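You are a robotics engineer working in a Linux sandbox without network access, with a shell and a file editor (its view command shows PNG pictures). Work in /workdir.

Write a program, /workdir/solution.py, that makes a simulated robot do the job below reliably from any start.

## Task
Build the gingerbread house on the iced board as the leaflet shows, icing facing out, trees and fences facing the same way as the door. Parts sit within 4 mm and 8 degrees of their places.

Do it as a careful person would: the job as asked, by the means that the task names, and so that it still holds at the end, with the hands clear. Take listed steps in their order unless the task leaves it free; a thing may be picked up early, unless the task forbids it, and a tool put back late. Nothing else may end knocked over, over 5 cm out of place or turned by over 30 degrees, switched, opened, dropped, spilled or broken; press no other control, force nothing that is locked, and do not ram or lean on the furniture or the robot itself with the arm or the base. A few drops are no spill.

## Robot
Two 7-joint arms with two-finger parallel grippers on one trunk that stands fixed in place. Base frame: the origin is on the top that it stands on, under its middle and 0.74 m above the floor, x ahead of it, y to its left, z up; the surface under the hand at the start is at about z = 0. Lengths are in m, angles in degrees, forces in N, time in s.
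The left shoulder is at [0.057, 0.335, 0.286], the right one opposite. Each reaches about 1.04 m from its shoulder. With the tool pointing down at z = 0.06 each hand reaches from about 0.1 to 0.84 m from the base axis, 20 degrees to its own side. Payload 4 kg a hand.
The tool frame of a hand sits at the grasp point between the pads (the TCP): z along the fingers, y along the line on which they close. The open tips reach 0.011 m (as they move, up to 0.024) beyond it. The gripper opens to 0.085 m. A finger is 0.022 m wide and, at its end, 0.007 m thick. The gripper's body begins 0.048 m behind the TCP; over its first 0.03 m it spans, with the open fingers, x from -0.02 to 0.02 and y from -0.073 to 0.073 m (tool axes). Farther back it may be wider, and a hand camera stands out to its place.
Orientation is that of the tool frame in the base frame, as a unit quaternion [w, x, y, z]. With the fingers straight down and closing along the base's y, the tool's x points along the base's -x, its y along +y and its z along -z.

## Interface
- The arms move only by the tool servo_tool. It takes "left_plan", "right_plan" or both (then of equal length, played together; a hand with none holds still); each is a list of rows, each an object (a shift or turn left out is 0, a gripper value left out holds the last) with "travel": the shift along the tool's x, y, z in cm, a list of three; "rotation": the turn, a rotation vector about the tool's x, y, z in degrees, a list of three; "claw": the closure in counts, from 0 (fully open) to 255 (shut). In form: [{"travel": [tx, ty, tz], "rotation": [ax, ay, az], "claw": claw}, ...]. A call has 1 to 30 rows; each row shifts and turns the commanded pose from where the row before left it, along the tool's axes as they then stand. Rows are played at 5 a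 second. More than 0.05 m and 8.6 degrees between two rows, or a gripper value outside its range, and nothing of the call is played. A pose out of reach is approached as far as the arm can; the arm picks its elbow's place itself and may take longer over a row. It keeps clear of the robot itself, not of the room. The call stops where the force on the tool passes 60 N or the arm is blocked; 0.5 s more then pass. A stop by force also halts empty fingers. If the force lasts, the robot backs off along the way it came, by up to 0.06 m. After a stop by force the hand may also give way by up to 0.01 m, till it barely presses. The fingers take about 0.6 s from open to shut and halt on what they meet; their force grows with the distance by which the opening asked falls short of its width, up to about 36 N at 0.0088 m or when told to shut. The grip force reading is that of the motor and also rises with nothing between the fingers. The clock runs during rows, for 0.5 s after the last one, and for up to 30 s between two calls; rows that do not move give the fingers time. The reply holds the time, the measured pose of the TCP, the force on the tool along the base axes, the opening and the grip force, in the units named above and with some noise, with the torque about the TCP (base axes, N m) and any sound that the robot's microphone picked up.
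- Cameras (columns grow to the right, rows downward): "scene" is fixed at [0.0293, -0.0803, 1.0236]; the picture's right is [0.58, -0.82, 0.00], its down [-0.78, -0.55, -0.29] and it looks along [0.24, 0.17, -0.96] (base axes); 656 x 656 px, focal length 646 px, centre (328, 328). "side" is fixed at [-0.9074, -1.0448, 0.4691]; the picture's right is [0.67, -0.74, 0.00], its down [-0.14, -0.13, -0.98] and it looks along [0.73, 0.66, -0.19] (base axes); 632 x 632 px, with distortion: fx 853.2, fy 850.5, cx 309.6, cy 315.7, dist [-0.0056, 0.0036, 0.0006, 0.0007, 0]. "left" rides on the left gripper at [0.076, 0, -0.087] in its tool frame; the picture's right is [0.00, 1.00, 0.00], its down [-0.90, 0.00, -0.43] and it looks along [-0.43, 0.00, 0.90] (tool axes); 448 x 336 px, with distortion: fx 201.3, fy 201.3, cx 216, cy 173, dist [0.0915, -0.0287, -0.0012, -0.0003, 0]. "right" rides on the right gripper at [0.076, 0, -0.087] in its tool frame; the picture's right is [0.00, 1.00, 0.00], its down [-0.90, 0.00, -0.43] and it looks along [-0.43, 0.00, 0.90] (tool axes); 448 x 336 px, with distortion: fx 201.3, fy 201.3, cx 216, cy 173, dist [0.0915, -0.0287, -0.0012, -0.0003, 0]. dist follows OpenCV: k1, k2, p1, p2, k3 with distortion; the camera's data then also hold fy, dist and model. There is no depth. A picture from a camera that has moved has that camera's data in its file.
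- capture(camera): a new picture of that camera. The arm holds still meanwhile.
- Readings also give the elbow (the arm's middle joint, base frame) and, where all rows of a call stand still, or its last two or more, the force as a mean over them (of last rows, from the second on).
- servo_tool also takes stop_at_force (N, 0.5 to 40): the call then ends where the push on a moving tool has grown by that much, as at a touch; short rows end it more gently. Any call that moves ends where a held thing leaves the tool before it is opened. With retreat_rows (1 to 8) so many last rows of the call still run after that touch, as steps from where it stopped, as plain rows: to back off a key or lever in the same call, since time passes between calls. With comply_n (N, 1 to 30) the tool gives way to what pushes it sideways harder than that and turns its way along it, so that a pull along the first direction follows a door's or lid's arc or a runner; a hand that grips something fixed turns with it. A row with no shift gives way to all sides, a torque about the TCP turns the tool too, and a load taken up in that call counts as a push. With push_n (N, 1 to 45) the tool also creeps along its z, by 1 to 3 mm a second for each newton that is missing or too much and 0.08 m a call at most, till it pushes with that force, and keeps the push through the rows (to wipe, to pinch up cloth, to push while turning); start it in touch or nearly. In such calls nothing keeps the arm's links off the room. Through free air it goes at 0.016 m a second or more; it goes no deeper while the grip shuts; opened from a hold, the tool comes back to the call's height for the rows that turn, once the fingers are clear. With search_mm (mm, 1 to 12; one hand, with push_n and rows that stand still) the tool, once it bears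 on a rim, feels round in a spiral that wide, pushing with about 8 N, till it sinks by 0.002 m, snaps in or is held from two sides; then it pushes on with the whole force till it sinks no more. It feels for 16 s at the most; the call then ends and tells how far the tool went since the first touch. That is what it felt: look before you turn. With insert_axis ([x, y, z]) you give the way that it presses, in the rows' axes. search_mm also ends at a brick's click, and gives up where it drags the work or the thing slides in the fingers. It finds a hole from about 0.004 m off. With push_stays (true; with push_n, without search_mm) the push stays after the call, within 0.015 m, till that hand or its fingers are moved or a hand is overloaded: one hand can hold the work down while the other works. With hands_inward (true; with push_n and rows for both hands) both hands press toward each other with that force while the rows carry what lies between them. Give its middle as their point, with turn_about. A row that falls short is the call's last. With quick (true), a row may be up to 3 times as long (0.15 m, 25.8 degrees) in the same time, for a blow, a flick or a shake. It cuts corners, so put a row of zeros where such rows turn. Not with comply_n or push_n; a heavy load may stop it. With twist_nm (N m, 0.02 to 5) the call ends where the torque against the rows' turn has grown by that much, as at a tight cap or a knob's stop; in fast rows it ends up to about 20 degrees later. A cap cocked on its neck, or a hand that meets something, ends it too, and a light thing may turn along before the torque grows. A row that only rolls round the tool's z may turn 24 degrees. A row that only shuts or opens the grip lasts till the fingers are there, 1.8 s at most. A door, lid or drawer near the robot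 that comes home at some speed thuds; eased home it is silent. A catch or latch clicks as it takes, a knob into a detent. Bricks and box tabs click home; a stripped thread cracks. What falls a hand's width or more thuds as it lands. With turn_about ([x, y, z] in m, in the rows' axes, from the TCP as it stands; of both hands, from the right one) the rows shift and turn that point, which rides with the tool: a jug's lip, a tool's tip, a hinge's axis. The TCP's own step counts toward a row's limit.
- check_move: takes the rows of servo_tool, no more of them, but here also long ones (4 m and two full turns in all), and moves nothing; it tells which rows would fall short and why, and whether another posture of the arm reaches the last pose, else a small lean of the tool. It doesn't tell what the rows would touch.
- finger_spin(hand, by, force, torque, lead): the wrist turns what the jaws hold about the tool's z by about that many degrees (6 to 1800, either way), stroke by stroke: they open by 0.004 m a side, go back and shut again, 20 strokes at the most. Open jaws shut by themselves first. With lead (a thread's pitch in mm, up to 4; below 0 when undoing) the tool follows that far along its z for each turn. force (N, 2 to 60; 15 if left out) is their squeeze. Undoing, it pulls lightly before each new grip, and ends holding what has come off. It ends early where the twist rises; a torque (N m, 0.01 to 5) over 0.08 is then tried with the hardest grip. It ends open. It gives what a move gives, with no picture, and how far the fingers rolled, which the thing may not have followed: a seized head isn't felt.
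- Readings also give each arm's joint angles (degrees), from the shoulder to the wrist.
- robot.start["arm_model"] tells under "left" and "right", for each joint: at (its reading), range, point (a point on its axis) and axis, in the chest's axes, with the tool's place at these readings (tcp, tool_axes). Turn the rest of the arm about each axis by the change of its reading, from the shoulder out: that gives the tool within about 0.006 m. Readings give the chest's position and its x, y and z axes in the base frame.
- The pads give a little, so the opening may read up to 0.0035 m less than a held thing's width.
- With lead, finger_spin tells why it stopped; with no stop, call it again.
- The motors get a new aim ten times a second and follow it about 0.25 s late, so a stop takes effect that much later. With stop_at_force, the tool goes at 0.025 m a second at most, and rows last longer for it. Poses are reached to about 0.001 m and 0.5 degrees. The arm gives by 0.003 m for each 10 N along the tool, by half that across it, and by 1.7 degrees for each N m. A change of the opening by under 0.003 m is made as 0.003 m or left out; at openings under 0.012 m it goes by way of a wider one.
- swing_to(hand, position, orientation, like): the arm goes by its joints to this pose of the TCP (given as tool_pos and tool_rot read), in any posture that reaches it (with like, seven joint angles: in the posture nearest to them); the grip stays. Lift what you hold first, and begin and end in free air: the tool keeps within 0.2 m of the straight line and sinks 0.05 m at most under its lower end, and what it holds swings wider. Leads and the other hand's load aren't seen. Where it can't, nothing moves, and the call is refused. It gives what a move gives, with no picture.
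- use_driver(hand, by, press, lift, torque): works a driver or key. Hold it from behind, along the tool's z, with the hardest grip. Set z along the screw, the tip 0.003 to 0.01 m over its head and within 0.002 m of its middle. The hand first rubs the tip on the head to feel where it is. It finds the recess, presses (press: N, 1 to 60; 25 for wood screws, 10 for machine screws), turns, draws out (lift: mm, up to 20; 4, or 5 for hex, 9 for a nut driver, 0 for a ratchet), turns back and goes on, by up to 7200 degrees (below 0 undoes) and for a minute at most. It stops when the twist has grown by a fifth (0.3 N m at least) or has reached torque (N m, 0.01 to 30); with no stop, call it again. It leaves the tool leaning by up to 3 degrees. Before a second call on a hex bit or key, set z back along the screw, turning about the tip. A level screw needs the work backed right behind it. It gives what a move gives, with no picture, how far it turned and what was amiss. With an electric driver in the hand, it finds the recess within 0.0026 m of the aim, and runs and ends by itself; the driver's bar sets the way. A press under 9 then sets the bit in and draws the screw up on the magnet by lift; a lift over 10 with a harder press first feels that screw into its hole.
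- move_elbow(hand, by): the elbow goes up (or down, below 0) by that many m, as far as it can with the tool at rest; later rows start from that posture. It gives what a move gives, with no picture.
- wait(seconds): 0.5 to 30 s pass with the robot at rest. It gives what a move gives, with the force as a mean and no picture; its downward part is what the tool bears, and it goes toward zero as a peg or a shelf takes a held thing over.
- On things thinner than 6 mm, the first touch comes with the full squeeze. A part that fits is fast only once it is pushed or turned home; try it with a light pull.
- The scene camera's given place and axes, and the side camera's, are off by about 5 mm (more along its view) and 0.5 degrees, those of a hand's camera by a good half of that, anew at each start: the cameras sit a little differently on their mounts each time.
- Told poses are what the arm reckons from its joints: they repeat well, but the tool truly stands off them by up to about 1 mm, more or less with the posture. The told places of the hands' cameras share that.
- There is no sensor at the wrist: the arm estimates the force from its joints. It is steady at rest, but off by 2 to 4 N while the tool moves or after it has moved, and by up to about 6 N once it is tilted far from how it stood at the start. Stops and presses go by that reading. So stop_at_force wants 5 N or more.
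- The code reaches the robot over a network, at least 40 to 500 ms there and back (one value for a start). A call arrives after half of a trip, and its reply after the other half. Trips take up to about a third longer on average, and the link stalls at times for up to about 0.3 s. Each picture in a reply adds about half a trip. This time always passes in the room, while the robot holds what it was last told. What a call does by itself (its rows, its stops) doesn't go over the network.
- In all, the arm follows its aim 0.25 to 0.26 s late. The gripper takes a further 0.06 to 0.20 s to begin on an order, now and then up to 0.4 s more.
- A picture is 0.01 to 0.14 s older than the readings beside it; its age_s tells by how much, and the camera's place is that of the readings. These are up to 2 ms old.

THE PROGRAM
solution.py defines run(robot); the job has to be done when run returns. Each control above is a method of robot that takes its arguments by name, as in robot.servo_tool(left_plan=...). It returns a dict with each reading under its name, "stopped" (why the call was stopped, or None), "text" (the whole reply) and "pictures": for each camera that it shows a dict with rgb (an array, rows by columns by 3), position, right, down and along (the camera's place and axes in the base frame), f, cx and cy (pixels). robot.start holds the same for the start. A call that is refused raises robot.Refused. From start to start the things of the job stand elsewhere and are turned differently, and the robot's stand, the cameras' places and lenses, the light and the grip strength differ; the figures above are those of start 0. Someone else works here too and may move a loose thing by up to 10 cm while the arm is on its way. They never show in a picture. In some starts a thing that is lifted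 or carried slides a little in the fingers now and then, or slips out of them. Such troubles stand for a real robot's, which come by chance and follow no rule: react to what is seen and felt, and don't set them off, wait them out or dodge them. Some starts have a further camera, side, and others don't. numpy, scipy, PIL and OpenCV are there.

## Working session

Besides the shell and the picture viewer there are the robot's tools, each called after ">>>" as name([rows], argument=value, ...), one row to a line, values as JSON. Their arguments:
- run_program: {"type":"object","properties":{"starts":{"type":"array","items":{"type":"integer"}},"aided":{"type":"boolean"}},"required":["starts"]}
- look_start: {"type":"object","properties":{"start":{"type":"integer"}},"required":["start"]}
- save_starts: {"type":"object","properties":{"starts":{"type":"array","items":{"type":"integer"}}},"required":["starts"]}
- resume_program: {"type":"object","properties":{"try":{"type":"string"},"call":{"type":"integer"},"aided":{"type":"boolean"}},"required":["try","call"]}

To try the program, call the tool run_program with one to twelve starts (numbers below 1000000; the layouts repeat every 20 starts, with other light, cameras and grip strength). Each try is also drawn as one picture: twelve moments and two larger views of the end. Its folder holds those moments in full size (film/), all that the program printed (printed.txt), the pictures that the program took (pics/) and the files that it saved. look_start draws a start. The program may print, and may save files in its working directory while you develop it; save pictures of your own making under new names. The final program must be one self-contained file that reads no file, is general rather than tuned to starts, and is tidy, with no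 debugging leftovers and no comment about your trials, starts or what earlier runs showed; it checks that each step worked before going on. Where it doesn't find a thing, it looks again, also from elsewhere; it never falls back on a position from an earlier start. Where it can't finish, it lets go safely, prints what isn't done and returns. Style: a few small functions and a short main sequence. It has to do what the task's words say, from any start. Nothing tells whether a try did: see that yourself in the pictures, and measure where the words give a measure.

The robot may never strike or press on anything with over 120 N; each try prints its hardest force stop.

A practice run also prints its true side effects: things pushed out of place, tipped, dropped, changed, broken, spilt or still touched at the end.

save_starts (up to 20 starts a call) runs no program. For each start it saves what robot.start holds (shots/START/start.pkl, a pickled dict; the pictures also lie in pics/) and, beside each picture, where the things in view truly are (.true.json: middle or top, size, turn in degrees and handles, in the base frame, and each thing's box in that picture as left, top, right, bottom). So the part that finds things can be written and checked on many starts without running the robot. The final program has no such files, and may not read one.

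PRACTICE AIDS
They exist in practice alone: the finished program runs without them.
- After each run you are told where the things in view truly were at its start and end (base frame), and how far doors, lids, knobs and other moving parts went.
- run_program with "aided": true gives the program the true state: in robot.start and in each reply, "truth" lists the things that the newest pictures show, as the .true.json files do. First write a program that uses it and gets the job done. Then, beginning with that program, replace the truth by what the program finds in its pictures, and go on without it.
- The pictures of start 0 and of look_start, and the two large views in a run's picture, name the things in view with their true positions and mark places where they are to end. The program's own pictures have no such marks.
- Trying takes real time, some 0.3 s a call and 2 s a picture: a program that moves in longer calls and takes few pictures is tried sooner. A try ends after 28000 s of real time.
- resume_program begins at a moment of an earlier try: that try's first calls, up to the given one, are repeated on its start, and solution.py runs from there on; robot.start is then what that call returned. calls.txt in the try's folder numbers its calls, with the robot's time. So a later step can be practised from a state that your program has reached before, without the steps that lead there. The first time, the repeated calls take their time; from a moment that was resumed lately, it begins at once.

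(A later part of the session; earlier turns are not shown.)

>>> run_program(starts=[1,2,3,6], aided=true)

```text
start 1: the program ran to its end; ended at 689 s after 325 calls; force stops 0; side effects: none; picture: runs/020_start1/film.png
truly, at the start (base frame, m): iced board middle [0.239, -0.138, 0.009], turned -88.0 degrees; door gable middle [0.371, 0.052, 0.059], turned -94.0 degrees; window gable middle [0.381, 0.192, 0.059], turned -94.0 degrees; gingerbread wall middle [0.321, 0.196, 0.038], turned -94.0 degrees; biscuit tree middle [0.289, -0.318, 0.041], turned -85.0 degrees; biscuit fence middle [0.232, -0.352, 0.025], turned -85.0 degrees; gingerbread wall middle [0.311, 0.056, 0.038], turned -94.0 degrees; biscuit tree middle [0.296, -0.394, 0.041], turned -85.0 degrees; biscuit fence middle [0.241, -0.451, 0.025], turned -85.0 degrees; red lollipop middle [0.393, -0.328, 0.008], turned -68.0 degrees; roof slab middle [0.056, 0.182, 0.012], turned -15.0 degrees; roof slab middle [0.184, 0.031, 0.012], turned -77.0 degrees; biscuit chimney middle [0.404, -0.4, 0.019], turned -86.0 degrees; gingerbread leaflet middle [0.529, -0.13, 0.133], turned -90.0 degrees; chilled dough log middle [0.315, -0.55, 0.04], turned -90.0 degrees; biscuit rack middle [0.267, -0.399, 0.009], turned -85.0 degrees
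truly, at the end (base frame, m): iced board middle [0.239, -0.138, 0.009], turned -88.0 degrees; door gable middle [0.371, 0.045, 0.063], turned -94.0 degrees; window gable middle [0.381, 0.192, 0.059], turned -94.0 degrees; gingerbread wall middle [0.321, 0.196, 0.038], turned -94.0 degrees; biscuit tree middle [0.289, -0.318, 0.041], turned -85.0 degrees; biscuit fence middle [0.232, -0.352, 0.025], turned -85.0 degrees; gingerbread wall middle [0.311, 0.056, 0.038], turned -94.0 degrees; biscuit tree middle [0.296, -0.394, 0.041], turned -85.0 degrees; biscuit fence middle [0.241, -0.451, 0.025], turned -85.0 degrees; red lollipop middle [0.393, -0.328, 0.008], turned -68.0 degrees; roof slab middle [0.056, 0.182, 0.012], turned -15.0 degrees; roof slab middle [0.184, 0.031, 0.012], turned -77.0 degrees; biscuit chimney middle [0.404, -0.4, 0.019], turned -86.0 degrees; piston rod middle [0.175, -0.64, 0.05], turned -90.0 degrees; star disc middle [0.175, -0.568, 0.033], turned -90.0 degrees; clear barrel middle [0.315, -0.64, 0.05], turned -90.0 degrees
 231 #114 p44   !! left stopped in row 9 (left hand): the force on the tool changed by as much as was asked; t
 243 #124 p48   !! left stopped in row 9 (left hand): the force on the tool changed by as much as was asked; t
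 265 #144 p56   !! left stopped in row 8 (left hand): the force on the tool changed by as much as was asked; t
door gable: the gable does not go into its place
 417 #227 p89   MISSING gable [np.float64(0.84), np.float64(0.26), np.float64(0.22), np.float64(0.23), np.floa
door gable: no door gable is to be found
 544 #274 p105   MISSING gable [np.float64(0.86), np.float64(0.28), np.float64(0.26), np.float64(0.29), np.flo
door gable: no door gable is to be found
LIKE right [ 47.7   1.4 -28.6 131.6  26.2  50.8  71.5] [ 60.   1. -17. 132.  26.  50.  71.]
 673 #322 p121   MISSING gable [np.float64(0.85), np.float64(0.23), np.float64(0.27), np.float64(0.29), np.flo
 689 #325 p121 cpu 76
Not done: door gable, window gable, left wall, right wall, left roof slab, right roof slab, chimney, left tree, right tree, lollipop, left fence, right fence

start 2: the program ran to its end; ended at 1238 s after 558 calls; force stops 0; side effects: none; picture: runs/020_start2/film.png
truly, at the start (base frame, m): iced board middle [0.228, -0.131, 0.009], turned -97.0 degrees; door gable middle [0.353, 0.076, 0.059], turned -96.0 degrees; window gable middle [0.367, 0.216, 0.059], turned -96.0 degrees; gingerbread wall middle [0.307, 0.222, 0.038], turned -96.0 degrees; biscuit tree middle [0.297, -0.314, 0.041], turned -102.0 degrees; biscuit fence middle [0.233, -0.33, 0.025], turned -102.0 degrees; gingerbread wall middle [0.293, 0.082, 0.038], turned -96.0 degrees; biscuit tree middle [0.282, -0.389, 0.041], turned -102.0 degrees; biscuit fence middle [0.213, -0.428, 0.025], turned -102.0 degrees; red lollipop middle [0.429, -0.382, 0.008], turned 82.0 degrees; roof slab middle [0.157, 0.186, 0.012], turned -88.0 degrees; roof slab middle [0.169, 0.042, 0.012], turned -83.0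 degrees; biscuit chimney middle [0.056, -0.204, 0.019], turned 21.0 degrees; gingerbread leaflet middle [0.519, -0.117, 0.133], turned -92.0 degrees; biscuit rack middle [0.33, 0.149, 0.009], turned -96.0 degrees; chilled dough log middle [0.315, -0.55, 0.04], turned -90.0 degrees
truly, at the end (base frame, m): iced board middle [0.23, -0.131, 0.009], turned -98.0 degrees; door gable middle [0.216, -0.129, 0.059], turned -98.0 degrees; window gable middle [0.31, -0.142, 0.059], turned 82.0 degrees; gingerbread wall middle [0.26, -0.177, 0.038], turned -8.0 degrees; biscuit tree middle [0.188, -0.059, 0.041], turned -98.0 degrees; biscuit fence middle [0.233, -0.33, 0.025], turned -102.0 degrees; gingerbread wall middle [0.271, -0.095, 0.038], turned 172.0 degrees; biscuit tree middle [0.282, -0.389, 0.041], turned -102.0 degrees; biscuit fence middle [0.213, -0.428, 0.025], turned -102.0 degrees; red lollipop middle [0.429, -0.382, 0.008], turned 82.0 degrees; roof slab middle [0.26, -0.17, 0.098], turned 82.0 degrees; roof slab middle [0.27, -0.102, 0.098], turned -98.0 degrees; biscuit chimney middle [0.268, -0.137, 0.128], turned 82.0 degrees; piston rod middle [0.175, -0.64, 0.05], turned -90.0 degrees; star disc middle [0.175, -0.568, 0.033], turned -90.0 degrees; clear barrel middle [0.315, -0.64, 0.05], turned -90.0 degrees
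right tree: no hand can take the tree
right tree: no hand can take the tree
right tree: no hand can take the tree
1238 #558 p162 cpu 136
Not done: right tree, lollipop, left fence, right fence

start 3: the program ran to its end; ended at 955 s after 678 calls; force stops 0; side effects: none; picture: runs/020_start3/film.png
truly, at the start (base frame, m): iced board middle [0.357, -0.027, 0.009], turned -92.0 degrees; door gable middle [0.468, 0.205, 0.059], turned -95.0 degrees; window gable middle [0.48, 0.344, 0.059], turned -95.0 degrees; gingerbread wall middle [0.42, 0.35, 0.038], turned -95.0 degrees; biscuit tree middle [0.415, -0.182, 0.041], turned -90.0 degrees; biscuit fence middle [0.355, -0.21, 0.025], turned -90.0 degrees; gingerbread wall middle [0.409, 0.21, 0.038], turned -95.0 degrees; biscuit tree middle [0.415, -0.258, 0.041], turned -90.0 degrees; biscuit fence middle [0.355, -0.31, 0.025], turned -90.0 degrees; red lollipop middle [0.542, -0.375, 0.008], turned -109.0 degrees; roof slab middle [0.24, 0.293, 0.012], turned 66.0 degrees; roof slab middle [0.265, 0.158, 0.012], turned -57.0 degrees; biscuit chimney middle [0.23, -0.242, 0.019], turned -150.0 degrees; biscuit rack middle [0.385, -0.26, 0.009], turned -90.0 degrees; chilled dough log middle [0.415, -0.45, 0.04], turned -90.0 degrees; gingerbread leaflet middle [0.629, -0.03, 0.133], turned -90.0 degrees
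truly, at the end (base frame, m): iced board middle [0.365, -0.028, 0.009], turned -91.0 degrees; door gable middle [0.355, -0.028, 0.059], turned -91.0 degrees; window gable middle [0.45, -0.03, 0.059], turned 89.0 degrees; gingerbread wall middle [0.399, -0.071, 0.038], turned -1.0 degrees; biscuit tree middle [0.315, 0.038, 0.041], turned -91.0 degrees; biscuit fence middle [0.355, -0.21, 0.025], turned -90.0 degrees; gingerbread wall middle [0.401, 0.013, 0.038], turned 179.0 degrees; biscuit tree middle [0.312, -0.094, 0.041], turned -91.0 degrees; biscuit fence middle [0.355, -0.31, 0.025], turned -90.0 degrees; red lollipop middle [0.46, -0.333, 0.008], turned -137.0 degrees; roof slab middle [0.4, -0.063, 0.098], turned 89.0 degrees; roof slab middle [0.401, 0.006, 0.098], turned -92.0 degrees; biscuit chimney middle [0.4, -0.029, 0.128], turned -91.0 degrees; chilled dough log middle [0.415, -0.45, 0.04], turned -90.0 degrees; biscuit rack middle [0.385, -0.26, 0.009], turned -90.0 degrees; clear barrel middle [0.415, -0.54, 0.05], turned -90.0 degrees
  70 #44 p18   MISSING lollipop [np.float64(0.32), np.float64(0.34), np.float64(0.31), np.float64(0.24)]
chimney: the chimney is not where it was
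 879 #578 p180   !! right stopped in row 4 (right hand): the force on the tool changed by as much as was asked
 885 #588 p184   !! right stopped in row 3 (right hand): the force on the tool changed by as much as was asked
 891 #598 p188   !! right stopped in row 4 (right hand): the force on the tool changed by as much as was asked
 898 #608 p192   !! right stopped in row 3 (right hand): the force on the tool changed by as much as was asked
 904 #618 p196   !! right stopped in row 4 (right hand): the force on the tool changed by as much as was asked
 911 #628 p200   !! right stopped in row 4 (right hand): the force on the tool changed by as much as was asked
 917 #638 p204   !! right stopped in row 3 (right hand): the force on the tool changed by as much as was asked
 923 #648 p208   !! right stopped in row 4 (right hand): the force on the tool changed by as much as was asked
 936 #668 p216   !! right stopped in row 3 (right hand): the force on the tool changed by as much as was asked
lollipop: the lollipop does not go into its place
 955 #678 p218   !! right stopped in row 7 (right hand): the held thing left the tool; the commanded pose is n
the right arm was stopped: stopped in row 7 (right hand): the held thing left the tool; the commanded pose is now the measured one
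 955 #678 p218 cpu 109
Not done: lollipop, left fence, right fence

start 6: the program ran to its end; ended at 1425 s after 660 calls; force stops 0; side effects: none; picture: runs/020_start6/film.png
truly, at the start (base frame, m): iced board middle [0.4, -0.019, 0.009], turned -88.0 degrees; door gable middle [0.468, 0.196, 0.059], turned -94.0 degrees; window gable middle [0.478, 0.336, 0.059], turned -94.0 degrees; gingerbread wall middle [0.418, 0.34, 0.038], turned -94.0 degrees; biscuit tree middle [0.39, -0.171, 0.041], turned -83.0 degrees; biscuit fence middle [0.334, -0.206, 0.025], turned -83.0 degrees; gingerbread wall middle [0.408, 0.2, 0.038], turned -94.0 degrees; biscuit tree middle [0.4, -0.246, 0.041], turned -83.0 degrees; biscuit fence middle [0.347, -0.305, 0.025], turned -83.0 degrees; red lollipop middle [0.515, -0.367, 0.008], turned -70.0 degrees; roof slab middle [0.208, 0.293, 0.012], turned 158.0 degrees; roof slab middle [0.275, 0.15, 0.012], turned -93.0 degrees; biscuit chimney middle [0.224, -0.209, 0.019], turned 50.0 degrees; biscuit rack middle [0.37, -0.252, 0.009], turned -83.0 degrees; gingerbread leaflet middle [0.628, 0.01, 0.133], turned -90.0 degrees; biscuit rack middle [0.443, 0.268, 0.009], turned -94.0 degrees
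truly, at the end (base frame, m): iced board middle [0.4, -0.02, 0.009], turned -88.0 degrees; door gable middle [0.39, -0.02, 0.059], turned -88.0 degrees; window gable middle [0.483, -0.017, 0.059], turned 92.0 degrees; gingerbread wall middle [0.437, -0.06, 0.038], turned 2.0 degrees; biscuit tree middle [0.346, 0.043, 0.041], turned -88.0 degrees; biscuit fence middle [0.305, 0.029, 0.025], turned -88.0 degrees; gingerbread wall middle [0.434, 0.023, 0.038], turned -178.0 degrees; biscuit tree middle [0.351, -0.088, 0.041], turned -88.0 degrees; biscuit fence middle [0.309, -0.075, 0.025], turned -88.0 degrees; red lollipop middle [0.35, -0.049, 0.04], turned 63.0 degrees; roof slab middle [0.437, -0.053, 0.098], turned 92.0 degrees; roof slab middle [0.434, 0.016, 0.098], turned -88.0 degrees; biscuit chimney middle [0.436, -0.019, 0.128], turned 92.0 degrees; piston rod middle [0.275, -0.54, 0.05], turned -90.0 degrees; star disc middle [0.275, -0.468, 0.033], turned -90.0 degrees; parts holder middle [0.275, -0.5, 0.016], turned -90.0 degrees
lollipop: no hand can take the lollipop
1139 #505 p144   !! right stopped in row 3 (right hand): the force on the tool changed by as much as was asked
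1424 #660 p194 cpu 248
The house is built.
```

```bash
cd /workdir/runs; for s in 2 3 6; do echo == $s; grep "TRUE\|MISSED\|TROUBLE" 020_start$s/say.txt | cut -c1-130 | awk '{ if ($4=="MISSED") printf "M%s ",$3; else print }' | head -11; done; echo; sed -n '/STEP door/,$p' 020_start1/say.txt | head -34 | cut -c1-200
```

```text
== 2
 204 #81 p30   TRUE ga[0 0 1]/0
 294 #123 p42   TRUE ga[0 0 1]/0 ga[ 0 -1  1]/0
Mp54  402 #182 p62   TRUE ga[1 0 1]/0 ga[1 0 1]/0 wa[1 0 0]/0
Mp70  508 #234 p78   TRUE ga[-4  1  1]/5 ga[1 0 1]/0 wa[1 0 0]/0 wa[1 0 0]/0
 581 #274 p86   TRUE ga[-4  1  1]/5 ga[1 0 1]/0 wa[1 0 0]/0 wa[1 0 0]/0 ro[1 1 0]/40
 676 #319 p94   TRUE ga[-4  1  1]/5 ga[1 0 1]/0 wa[1 0 0]/0 wa[1 0 0]/0 ro[1 1 0]/40 ro[ 0 -1  0]/40
 765 #361 p102   TRUE ga[-4  1  1]/6 ga[1 0 1]/0 wa[1 0 0]/0 wa[1 0 0]/0 ro[1 1 0]/40 ro[ 0 -1  0]/40 ch[ 3 -1  0]/0
 875 #406 p114   TRUE ga[-4  1  1]/5 ga[1 0 1]/0 wa[1 0 0]/0 wa[1 0 0]/0 ro[1 1 0]/40 ro[ 0 -1  0]/40 ch[ 3 -1  0]/0 tr[ 0 -1  0]/
 900 #414 p115 TROUBLE no hand can take the tree
1022 #463 p131 TROUBLE no hand can take the tree
1132 #511 p147 TROUBLE no hand can take the tree
== 3
 143 #79 p30   TRUE ga[0 1 1]/0
 197 #117 p42   TRUE ga[0 1 1]/0 ga[ 0 -1  1]/0
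Mp54  284 #176 p62   TRUE ga[0 1 1]/0 ga[ 0 -1  1]/0 wa[0 0 0]/0
Mp74 Mp78 Mp82 Mp90 Mp94  403 #285 p102   TRUE ga[0 0 1]/0 ga[ 5 -1  1]/5 wa[0 0 0]/0 wa[ 0 -1  0]/0
 464 #327 p110   TRUE ga[0 0 1]/0 ga[ 5 -1  1]/5 wa[0 0 0]/0 wa[ 0 -1  0]/0 ro[-1  1  0]/40
 529 #369 p118   TRUE ga[0 0 1]/0 ga[ 5 -1  1]/5 wa[0 0 0]/0 wa[ 0 -1  0]/0 ro[0 1 0]/40 ro[ 1 -1  0]/40
 545 #375 p119 TROUBLE the chimney is not where it was
 677 #452 p142   TRUE ga[0 0 1]/0 ga[ 5 -1  1]/5 wa[0 0 0]/0 wa[ 0 -1  0]/0 ro[0 1 0]/40 ro[ 1 -1  0]/40 ch[0 0 0]/0
 756 #492 p154   TRUE ga[0 0 1]/0 ga[ 5 -1  1]/5 wa[0 0 0]/0 wa[ 0 -1  0]/0 ro[0 1 0]/40 ro[ 1 -1  0]/40 ch[0 0 0]/0 tr[ 1 -1  0]/
Mp166  824 #547 p174   TRUE ga[0 0 1]/0 ga[ 5 -1  1]/5 wa[0 0 0]/0 wa[ 0 -1  0]/0 ro[0 1 0]/40 ro[ 1 -1  0]/40 ch[0 0 0]/0 tr[ 1 -1  0]/
Mp182 Mp186 Mp190 Mp194 Mp198 Mp202 Mp206 Mp210 Mp214 Mp218  937 #671 p218 TROUBLE the lollipop does not go into its place
== 6
 205 #83 p30   TRUE ga[0 0 1]/0
 291 #125 p42   TRUE ga[1 0 1]/0 ga[ 0 -1  1]/0
 375 #167 p54   TRUE ga[1 0 1]/0 ga[ 1 -1  1]/0 wa[0 0 0]/0
Mp62 Mp66  480 #227 p74   TRUE ga[0 0 1]/0 ga[ 3 -1  1]/4 wa[0 0 0]/0 wa[ 1 -1  0]/0
 556 #267 p82   TRUE ga[0 0 1]/0 ga[3 0 1]/4 wa[0 0 0]/0 wa[ 1 -1  0]/0 ro[0 1 0]/40
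 644 #309 p90   TRUE ga[0 0 1]/0 ga[3 0 1]/4 wa[0 0 0]/0 wa[ 1 -1  0]/0 ro[0 1 0]/40 ro[ 1 -1  0]/40
 729 #351 p98   TRUE ga[0 0 1]/0 ga[3 0 1]/4 wa[0 0 0]/0 wa[ 1 -1  0]/0 ro[0 1 0]/40 ro[ 1 -1  0]/40 ch[1 0 0]/1
 808 #389 p110   TRUE ga[0 0 1]/0 ga[3 0 1]/4 wa[0 0 0]/0 wa[ 1 -1  0]/0 ro[0 1 0]/40 ro[ 1 -1  0]/40 ch[1 0 0]/0 tr[0 0 0]/0
 895 #428 p122   TRUE ga[0 0 1]/0 ga[3 0 1]/3 wa[0 0 0]/0 wa[ 1 -1  0]/0 ro[0 1 0]/40 ro[ 1 -1  0]/40 ch[1 0 0]/0 tr[0 0 0]/0 tr[0
 926 #436 p123 TROUBLE no hand can take the lollipop
Mp146 1158 #524 p154   TRUE ga[0 0 1]/0 ga[3 0 1]/3 wa[0 0 0]/0 wa[ 1 -1  0]/0 ro[0 1 0]/40 ro[ 1 -1  0]/40 ch[1 0 0]/0 tr[0 0 0]/0 tr[0

 112 #43 p18 STEP door gable
 135 #47 p19   refit gable [ 0.5 -0.5  0.2] ypr [ 0. -0. -0.] 115/118 err [-0.   0.1 -0. ] tilt 0
 135 #47 p19   face True icing 0.31 red 1.00 seen 0.86
 135 #47 p19   plan left cost 1.3 tilt 0 [-0.  -0.  94.9] ypr [  0.   0. 180.] [ 42.  25.   0. 105.  -0.  49.  52.] [71. 37.  1. 86.  0. 61. 18.]
 149 #52 p20   refit gable [-0.5 -0.3 -0.1] ypr [-0.2 -0.  -0. ] 121/135 err [ 0.2  0.9 -0.3] tilt 0
 153 #53 p20     [around] [-0.2 -0.   0.2] ypr [-0.3 -0.  -0. ] F=[0.0, -0.8, -0.2] gap=23.2 grip=0.0
 157 #56 p20     pinch 0.00067 0.0068 3.3
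 160 #58 p20     pinch 0.001 0.0068 4.2
 160 #58 p20     [shut] [-0.2 -0.   0.1] ypr [ 0.1 -0.1  0.1] F=[0.0, -0.7, -0.2] gap=6.8 grip=4.2
 162 #59 p20     [lifted] [-0.3  0.4 -0.1] ypr [ 0.1 -0.1  0.1] F=[0.3, -1.1, -0.2] gap=6.8 grip=4.5
 168 #62 p20     [entry] [-0.4  0.4  0.5] ypr [ 0.1  0.  -0.2] F=[0.5, -0.6, 1.6] gap=6.8 grip=4.9
 168 #62 p20   watch doubt 4.56 best 0.43 [-0.03 -0.39  0.29]
 168 #64 p22   board [-0.5  0.6  0. ] ypr [-0.  0.  0.] [('407/407', '[-0.   0.   0.2] ypr [-0.  0.  0.]'), ('0/0', '[ 0.  0. -0.] ypr [0. 0. 0.]')]
 168 #64 p22   regard gable [8.8 0.  1.1] ypr [ 0.  -7.4  0. ] 60/84 err [-0.1 -1.3 -0.4] tilt 3
 168 #64 p22     at [ 6.9 -1.3 40.8] ypr [-0.  -3.9 -0.2] F [0.5, -0.6, 1.6] grip 4.9
 176 #67 p24   board [-0.   0.1  0. ] ypr [0. 0. 0.] [('425/425', '[-0.  0.  0.] ypr [-0.  0.  0.]'), ('0/0', '[ 0.  0. -0.] ypr [0. 0. 0.]')]
 176 #67 p24   regard gable [-0.8 -0.2 -0.7] ypr [0.  0.2 0. ] 59/84 err [ 0.4 -1.5  0. ] tilt 11
 176 #67 p24     at [-2.7  0.6 19.2] ypr [0.  3.7 0.2] F [0.7, -1.3, 1.4] grip 4.4
 182 #71 p24     [poised] [-0.1 -0.5  0.3] ypr [-0.  -0.1  0.3] F=[-0.5, -2.1, 0.2] gap=6.8 grip=4.8
 184 #72 p24     [in] [0.3 0.1 0.3] ypr [-0.   0.1 -0. ] F=[0.1, -0.5, 0.7] gap=6.8 grip=4.8
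 184 #74 p26   board [ 0.2 -0.   0. ] ypr [-0.  0. -0.] [('401/401', '[-0.1  0.   0.2] ypr [-0.   0.1 -0. ]'), ('0/0', '[0. 0. 0.] ypr [ 0.  0. -0.]')]
 184 #74 p26   regard gable [ 5.9 -0.1 -2.2] ypr [ 0.  -4.4  0. ] 60/75 err [-0.5 -2.7 -2.9] tilt 7
 184 #74 p26     at [ 5.6 -0.4  3.4] ypr [ 0.  -4.5 -0. ] F [0.1, -0.5, 0.7] grip 4.8
 187 #75 p26     [seated] [ 1.1  0.1 -2.1] ypr [-0.   0.1 -0. ] F=[0.5, -1.8, 4.2] gap=6.8 grip=4.9
 187 #77 p28   board [-0.3  0.   0. ] ypr [-0.  0.  0.] [('399/399', '[-0.1  0.   0.2] ypr [-0.   0.1  0. ]'), ('0/0', '[0. 0. 0.] ypr [-0.  0. -0.]')]
 187 #77 p28   regard gable [ 3.5  0.  -2. ] ypr [ 0. -3.  0.] 64/78 err [-0.2 -4.7 -4.7] tilt 8
 187 #77 p28     at [10.6 -0.3  0.7] ypr [ 0.  -7.5 -0. ] F [0.5, -1.8, 4.2] grip 4.9
 189 #78 p28     [seated] [ 1.4  0.1 -2.2] ypr [-0.   0.2 -0. ] F=[0.5, -1.8, 4.2] gap=6.8 grip=4.7
 189 #80 p30   board [-0. -0.  0.] ypr [0. 0. 0.] [('398/398', '[-0.1  0.   0.2] ypr [-0.  0.  0.]'), ('0/0', '[0. 0. 0.] ypr [-0.  0.  0.]')]
 189 #80 p30   regard gable [-1.2  0.  -0.4] ypr [0.  0.6 0. ] 65/77 err [-0.3 -3.6 -4.7] tilt 9
 189 #80 p30     at [10.1 -0.3 -0.3] ypr [ 0. -7. -0.] F [0.5, -1.8, 4.2] grip 4.7
 189 #80 p30   MISSED
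 193 #83 p32   board [0.4 0.1 0. ] ypr [-0.1  0.   0. ] [('370/370', '[-0.1  0.   0.2] ypr [-0.   0.   0.1]'), ('0/0', '[-0.  0.  0.] ypr [-0.  0. -0.]')]
 193 #83 p32   regard gable [ 4.  -0.1 -0.4] ypr [ 0.  -2.8  0. ] 63/85 err [-0.4 -4.6 -6.6] tilt 19
```

```bash
cd /workdir/dev; wc -l p*.py dbg.py; cat build.sh; cat p1_geom.py
```

```text
  304 p1_geom.py
  326 p2_see.py
  366 p3_arm.py
  213 p4_site.py
  172 p5_plan.py
  198 p6_work.py
   89 dbg.py
 1668 total
#!/bin/bash
cd /workdir/dev
if [ "$1" = final ]; then cat p1_geom.py p2_see.py p3_arm.py p4_site.py p5_plan.py p6_work.py | grep -v '# DEV$' > ../solution.py
else cat p1_geom.py p2_see.py p3_arm.py p4_site.py p5_plan.py p6_work.py dbg.py "$@" > ../solution.py; fi
python -c "exec(open('../solution.py').read())" && wc -l ../solution.py; python -m pyflakes ../solution.py 2>/dev/null | head
from contextlib import contextmanager
from dataclasses import dataclass
from functools import lru_cache
from itertools import islice

import cv2
import numpy as np
from scipy.ndimage import map_coordinates
from scipy.spatial import cKDTree
from scipy.spatial.transform import Rotation

MM = 0.001
UP = np.array([0.0, 0.0, 1.0])
inv = np.linalg.inv
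norm = np.linalg.norm


# ---------------------------------------------------------------- poses

def unit(v):
    return np.asarray(v, float) / (norm(v, axis=-1, keepdims=True) + 1e-12)


def frame(axes=np.eye(3), origin=(0, 0, 0)):
    T = np.eye(4)
    T[:3, :3], T[:3, 3] = axes, origin
    return T


def shift(x=0.0, y=0.0, z=0.0):
    return frame(origin=(x, y, z))


def turn(axis, degrees):
    return frame(Rotation.from_euler(axis, degrees, degrees=True).as_matrix())


def motion(twist):
    """The pose that a shift and a rotation vector stand for."""
    return frame(Rotation.from_rotvec(twist[3:]).as_matrix(), twist[:3])


def twist_of(T):
    return np.r_[T[:3, 3], Rotation.from_matrix(T[:3, :3]).as_rotvec()]


def adjoint(T):
    R = T[:3, :3]
    return np.block([[R, np.cross(T[:3, 3], R.T).T], [np.zeros((3, 3)), R]])


def carry(T, points):
    return np.asarray(points) @ T[:3, :3].T + T[:3, 3]


def apart(A, B):
    """Distance (m) and angle (degrees) between two poses."""
    d = twist_of(inv(A) @ B)
    return norm(d[:3]), np.degrees(norm(d[3:]))


def spread(mm, degrees):
    """Six standard deviations of a pose."""
    return np.r_[np.broadcast_to(mm, 3) * MM, np.radians(np.broadcast_to(degrees, 3))]


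DOWN = turn("y", 180)
LYING = turn("x", 90)


# ---------------------------------------------------------------- shapes

def rectangle(x0, x1, z0, z1):
    return [(x0, z0), (x1, z0), (x1, z1), (x0, z1)]


def circle(radius, x=0, z=0):
    angles = np.radians(np.arange(0, 360, 30))
    return np.c_[x + radius * np.cos(angles), z + radius * np.sin(angles)]


def mirrored(right_half):
    return right_half + [(-x, z) for x, z in right_half[::-1] if x]


class Prism:
    """An outline (x, z in mm, anticlockwise) drawn out along y, with rounded edges."""

    def __init__(self, outline, thickness, colour=None, radius=0.6, place=np.eye(4)):
        self.colour, self.radius, self.place = colour, radius * MM, place
        outline = np.array(outline, float) * MM
        along = unit(np.roll(outline, -1, 0) - outline)
        self.normals = np.c_[along[:, 1], -along[:, 0]]
        before = np.roll(self.normals, 1, 0)
        mitre = (self.normals + before) / (1 + (self.normals * before).sum(1, keepdims=True))
        self.core = outline - self.radius * mitre
        self.half = thickness * MM / 2 - self.radius
        self.corners = carry(place, [[(x, y, z) for x, z in outline] for y in np.array([-0.5, 0.5]) * thickness * MM])

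    def edges(self, step):
        """Rows of point, direction and the two normals that meet there, along all convex edges."""
        rows, y = [], np.array([0.0, 1.0, 0.0])
        core, normals = np.insert(self.core, 1, 0, 1), np.insert(self.normals, 1, 0, 1)
        for i, (a, b) in enumerate(zip(core, np.roll(core, -1, 0))):
            lines = [(a + s * self.half * y, b + s * self.half * y, normals[i], s * y) for s in (-1, 1)]
            if np.cross(normals[i], normals[i - 1])[1] > 0:
                lines.append((a - self.half * y, a + self.half * y, normals[i - 1], normals[i]))
            for p, q, first, second in lines:
                n = int(np.ceil(norm(q - p) / step))
                rows += [(p + (q - p) * (k + 0.5) / n, unit(q - p), first, second) for k in range(n)]
        rows = np.array(rows) @ self.place[:3, :3].T
        rows[:, 0] += self.place[:3, 3]
        return rows

    def distance(self, points):
        """Signed distance of points from the surface."""
        p = carry(inv(self.place), points)
        side = np.roll(self.core, -1, 0) - self.core
        w = p[:, None, ::2] - self.core
        t = np.clip((w * side).sum(2) / (side * side).sum(1), 0, 1)
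        across = norm(w - t[..., None] * side, axis=2).min(1)
        spans = (w[..., 1] >= 0) != (w[..., 1] >= side[:, 1])
        left = (side[:, 0] * w[..., 1] > side[:, 1] * w[..., 0]) == (side[:, 1] > 0)
        across[(spans & left).sum(1) % 2 == 1] *= -1
        d = np.c_[across, abs(p[:, 1]) - self.half]
        return norm(d.clip(0), axis=1) + d.max(1).clip(max=0) - self.radius


class Shape:
    def __init__(self, *prisms, step=2.5):
        self.prisms = prisms
        edges = [p.edges(step * MM) for p in prisms]
        self.edges = np.concatenate(edges)
        self.radii = np.concatenate([[p.radius] * len(e) for p, e in zip(prisms, edges)])
        self.colours = np.concatenate([[p.colour] * len(e) for p, e in zip(prisms, edges)])
        self.outward = unit(self.edges[:, 2] + self.edges[:, 3])
        self.skin = self.edges[:, 0] + self.radii[:, None] * self.outward
        self.low, self.high = self.skin.min(0), self.skin.max(0)
        self.middle, self.colour = (self.low + self.high) / 2, prisms[0].colour

    def distance(self, points):
        return np.min([p.distance(points) for p in self.prisms], axis=0)

    def filling(self, step, depth=0.0):
        """A grid of points that lie at least this deep inside."""
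        counts = np.round((self.high - self.low) / step).clip(1).astype(int)
        grid = self.low + (np.indices(counts).reshape(3, -1).T + 0.5) / counts * (self.high - self.low)
        return grid[self.distance(grid) < -depth]

    def probes(self, count=70):
        """Pairs of points just inside and just outside, and the colour inside."""
        pick = np.random.default_rng(0).permutation(len(self.skin))[:count]
        skin, out = self.skin[pick], self.outward[pick]
        return skin - 3.5 * MM * out, skin + 6 * MM * out, self.colours[pick]

    def rim(self, eye):
        """The outline as seen from eye: points, outward normals and colours."""
        point, along, first, second = self.edges.transpose(1, 0, 2)
        sight = unit(point - eye)
        on = ((first * sight).sum(1) > 0) != ((second * sight).sum(1) > 0)
        out = unit(np.cross(sight, along))
        out *= np.sign((out * (first + second)).sum(1))[:, None]
        return (point + self.radii[:, None] * out)[on], out[on], along[on], self.colours[on]


class Sheet(Shape):
    """A white thing that is known by the edges in one of its faces: rows of point, outward normal and direction."""

    def __init__(self, prism, marks, margin):
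        super().__init__(prism, step=20)
        self.marks, self.margin = np.array(marks).transpose(1, 0, 2), margin * MM

    def rim(self, eye):
        return (*self.marks, np.full(self.marks.shape[1], "white"))

    def probes(self, count=110):
        points, out, _ = self.marks[:, np.random.default_rng(0).permutation(self.marks.shape[1])[:count]]
        return points - self.margin * out, points + self.margin * out, np.full(len(points), "white")


def border(x, y, width, depth, sign, step=4):
    """Marks round a rectangle (mm) that is white inside (sign 1) or outside (sign -1)."""
    rows = []
    for out in np.array([(1, 0, 0), (-1, 0, 0), (0, 1, 0), (0, -1, 0)]):
        along = out[[1, 0, 2]]
        reach, length = abs(out) @ (width, depth, 0) / 2, abs(along) @ (width, depth, 0) / 2
        for t in np.linspace(2 - length, length - 2, int(2 * length / step) + 1):
            rows.append((((x, y, 0) + out * reach + along * t) * MM, out * sign, along))
    return rows


def iced_board():
    """The origin is the middle of its top, and the fences stand at -y."""
    cuts = [(0, 35, 90.6, 97.6), (26, -52, 6.5, 6.5), (-66, -52, 19, 7.6), (66, -52, 19, 7.6),
            (-52, -94, 61, 7.6), (52, -94, 61, 7.6)]
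    marks = border(0, 0, 196, 224, 1) + border(0, 35, 75.4, 82.4, 1) + [m for cut in cuts for m in border(*cut, -1)]
    return Sheet(Prism(rectangle(-98, 98, -18, 0), 224, "white"), marks, 4.2)


def leaflet():
    """The origin is the middle of its lower edge, and it leans toward +x."""
    lean = turn("y", -60.5)[:3, :3]
    marks = [np.array(m) @ lean.T for m in border(152, 0, 304, 420, 1, 8) if m[0][0] < 0.2]
    return Sheet(Prism([(0, 0), (193, 0), (150, 265)], 420, "white"), marks, 8)


class Part(Shape):
    """A kind of piece, with its origin under its middle and z up as it stands in the house.

    holds: upright tool poses at the places for the pads, each with the width there; leans: how far the tool may
    lean about its closing axis; floor: the finger tips stay above it; sunk: how deep it sits in the board;
    rest: how it stands or lies at first. Lengths are given in mm.
    """

    def __init__(self, name, prisms, holds, leans=(0, 15, 30, 45), floor=-1000, sunk=0, rest=np.eye(4)):
        super().__init__(*prisms)
        self.name, self.holds, self.leans, self.rest = name, holds, leans, rest
        self.floor, self.sunk, self.flat = floor * MM, sunk * MM, len(prisms) == 1 and sunk > 0


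def hold(x, z, width, heading=0, rest=np.eye(4)):
    return inv(rest) @ shift(x * MM, 0, z * MM) @ turn("z", heading) @ DOWN, width * MM


def plate(name, right_half, holds, colour="brown"):
    """A flat biscuit that stands in a rack, with its icing toward -y."""
    return Part(name, [Prism(mirrored(right_half), 7, colour)], [hold(x, z, 7) for x, z in holds], (0, 8, 16, 30),
                floor=15, sunk=12, rest=shift(z=6 * MM))


def gumdrop(x, colour):
    return Prism(np.r_[circle(9, x, 15)[:7], circle(9, x, 9)[6:], [(x + 9, 9)]], 18, colour, 8.6)


class Lollipop(Part):
    """A ball on a stick. The stick is as pale as the board, so its edges are known by any contrast."""

    def __init__(self):
        rest = shift(z=11 * MM) @ turn("y", 82) @ shift(z=-57 * MM)
        prisms = [Prism(circle(11, 0, 57), 22, "red", 10.5), Prism(circle(3), 47, "white", 0.3, shift(z=23.5 * MM) @ LYING)]
        holds = [hold(0, 11, 22, 0, rest), hold(-23, 7, 68, 90, rest)]
        super().__init__("lollipop", prisms, holds, (0, 10, 22, 29, 37, 44, 52), sunk=12, rest=rest)

    def rim(self, eye):
        centre = 57 * MM * UP
        side = unit(np.cross(eye, UP))
        below = unit(np.cross(centre - eye, side))
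        angles = np.radians(np.arange(40, 321, 14))[:, None]
        ball = np.cos(angles) * below * -np.sign(below[2]) + np.sin(angles) * side
        stick = [(z * MM * UP + 3 * MM * s * side, s * side, UP) for z in range(2, 44, 2) for s in (1, -1)]
        end = unit(np.cross(side, UP)) * np.sign(np.cross(side, UP) @ eye) * np.sign(eye[2])
        tip = [(3 * MM * unit(end + t * side), -UP, np.cross(UP, unit(end + t * side))) for t in (-0.5, 0, 0.5)]
        rows = np.r_[np.stack([centre + 11 * MM * ball, ball, np.cross(ball, unit(centre - eye))], 1), stick, tip]
        return (*rows.transpose(1, 0, 2), np.where(np.arange(len(rows)) < len(ball), "red", "any"))


GABLE = plate("gable", [(45, 0), (45, 46), (56.5, 56.5), (61.3, 62.2), (56.6, 66.2), (52, 61), (0, 104.7)], [(0, 82)])
WALL = plate("wall", [(41, 0), (41, 64)], [(0, 48)])
TREE = plate("tree", [(9, 0), (9, 18), (21, 18), (14, 35), (16, 35), (9, 51), (11, 51), (0, 70)], [(0, 48), (0, 56)], "green")
FENCE = plate("fence", [(30, 0), (30, 33), (24, 38), (18, 33), (12, 38), (6, 33), (0, 38)], [(0, 28), (0, 34), (-12, 34), (12, 34)])
SLAB = Part("roof slab", [Prism(rectangle(-59, 59, 0, 7), 66, "brown"), gumdrop(-42, "yellow"), gumdrop(0, "red"),
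                          gumdrop(42, "yellow")], [hold(0, 4, 66)], floor=1.5)
CHIMNEY = Part("chimney", [Prism([(0, 13), (16, 0), (16, 38), (-16, 38), (-16, 0)], 22, "red")],
               [hold(0, 27, 22), hold(0, 27, 32, 90)], floor=16)
LOLLIPOP = Lollipop()
BOARD = iced_board()
LEAFLET = leaflet()
WINDOW_WALL = Shape(Prism([(193, 0), (400, 0), (400, 1200), (150, 1200), (150, 280), (193, 280)], 3000), step=900)
UNSEEN = Shape(Prism([(-900, 0), (400, 0), (400, 280), (130, 280), (35, 115), (-900, 115)], 3000), step=900)
POST = Shape(Prism(circle(58), 70, place=shift(z=0.035) @ LYING),
             Prism([(-110, 60), (78, 60), (78, 112), (10, 112), (-120, 900), (-170, 900)], 52), step=900)


def reach_of_tips(gap):
    """How far the finger tips stand beyond the TCP at this opening."""
    return np.sqrt(0.05715 ** 2 - (gap / 2 - 0.0049) ** 2) - 0.0332


@lru_cache(None)
def gripper(gap_mm):
    """Fingers, links and palm in the tool frame."""
    y, z = gap_mm / 2, reach_of_tips(gap_mm * MM) / MM
    finger = [(y, z), (y, z - 38), (y - 1, z - 56), (y + 28, z - 60), (y + 26, z - 49), (y + 13, z - 40), (y + 12, z - 7), (y + 7, z)]
    inner = [(y, z - 42), (5, -78), (21, -78), (y + 16, z - 42)]
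    outer = [(y + 20, z - 52), (min(y + 28, 52), -96), (63, -100), (66, -84), (y + 32, z - 51)]
    prisms = [Prism(rectangle(-44, 44, -150, -70), 70, place=turn("z", 90))]
    for side in (90, -90):
        prisms += [Prism(outline, width, place=turn("z", side)) for outline, width in ((finger, 22), (inner, 39), (outer, 28))]
    shape = Shape(*prisms, step=7)
    shape.skin = np.r_[shape.skin, shape.filling(0.013)]
    shape.skin = shape.skin[shape.skin[:, 2] > -0.105]
    return shape


@dataclass(eq=False)
class Body:
    """share: how much of its outline the pictures showed when it was found."""
    shape: Shape
    pose: np.ndarray
    share: float = 0.7

    @property
    def middle(self):
        return carry(self.pose, self.shape.middle)
```

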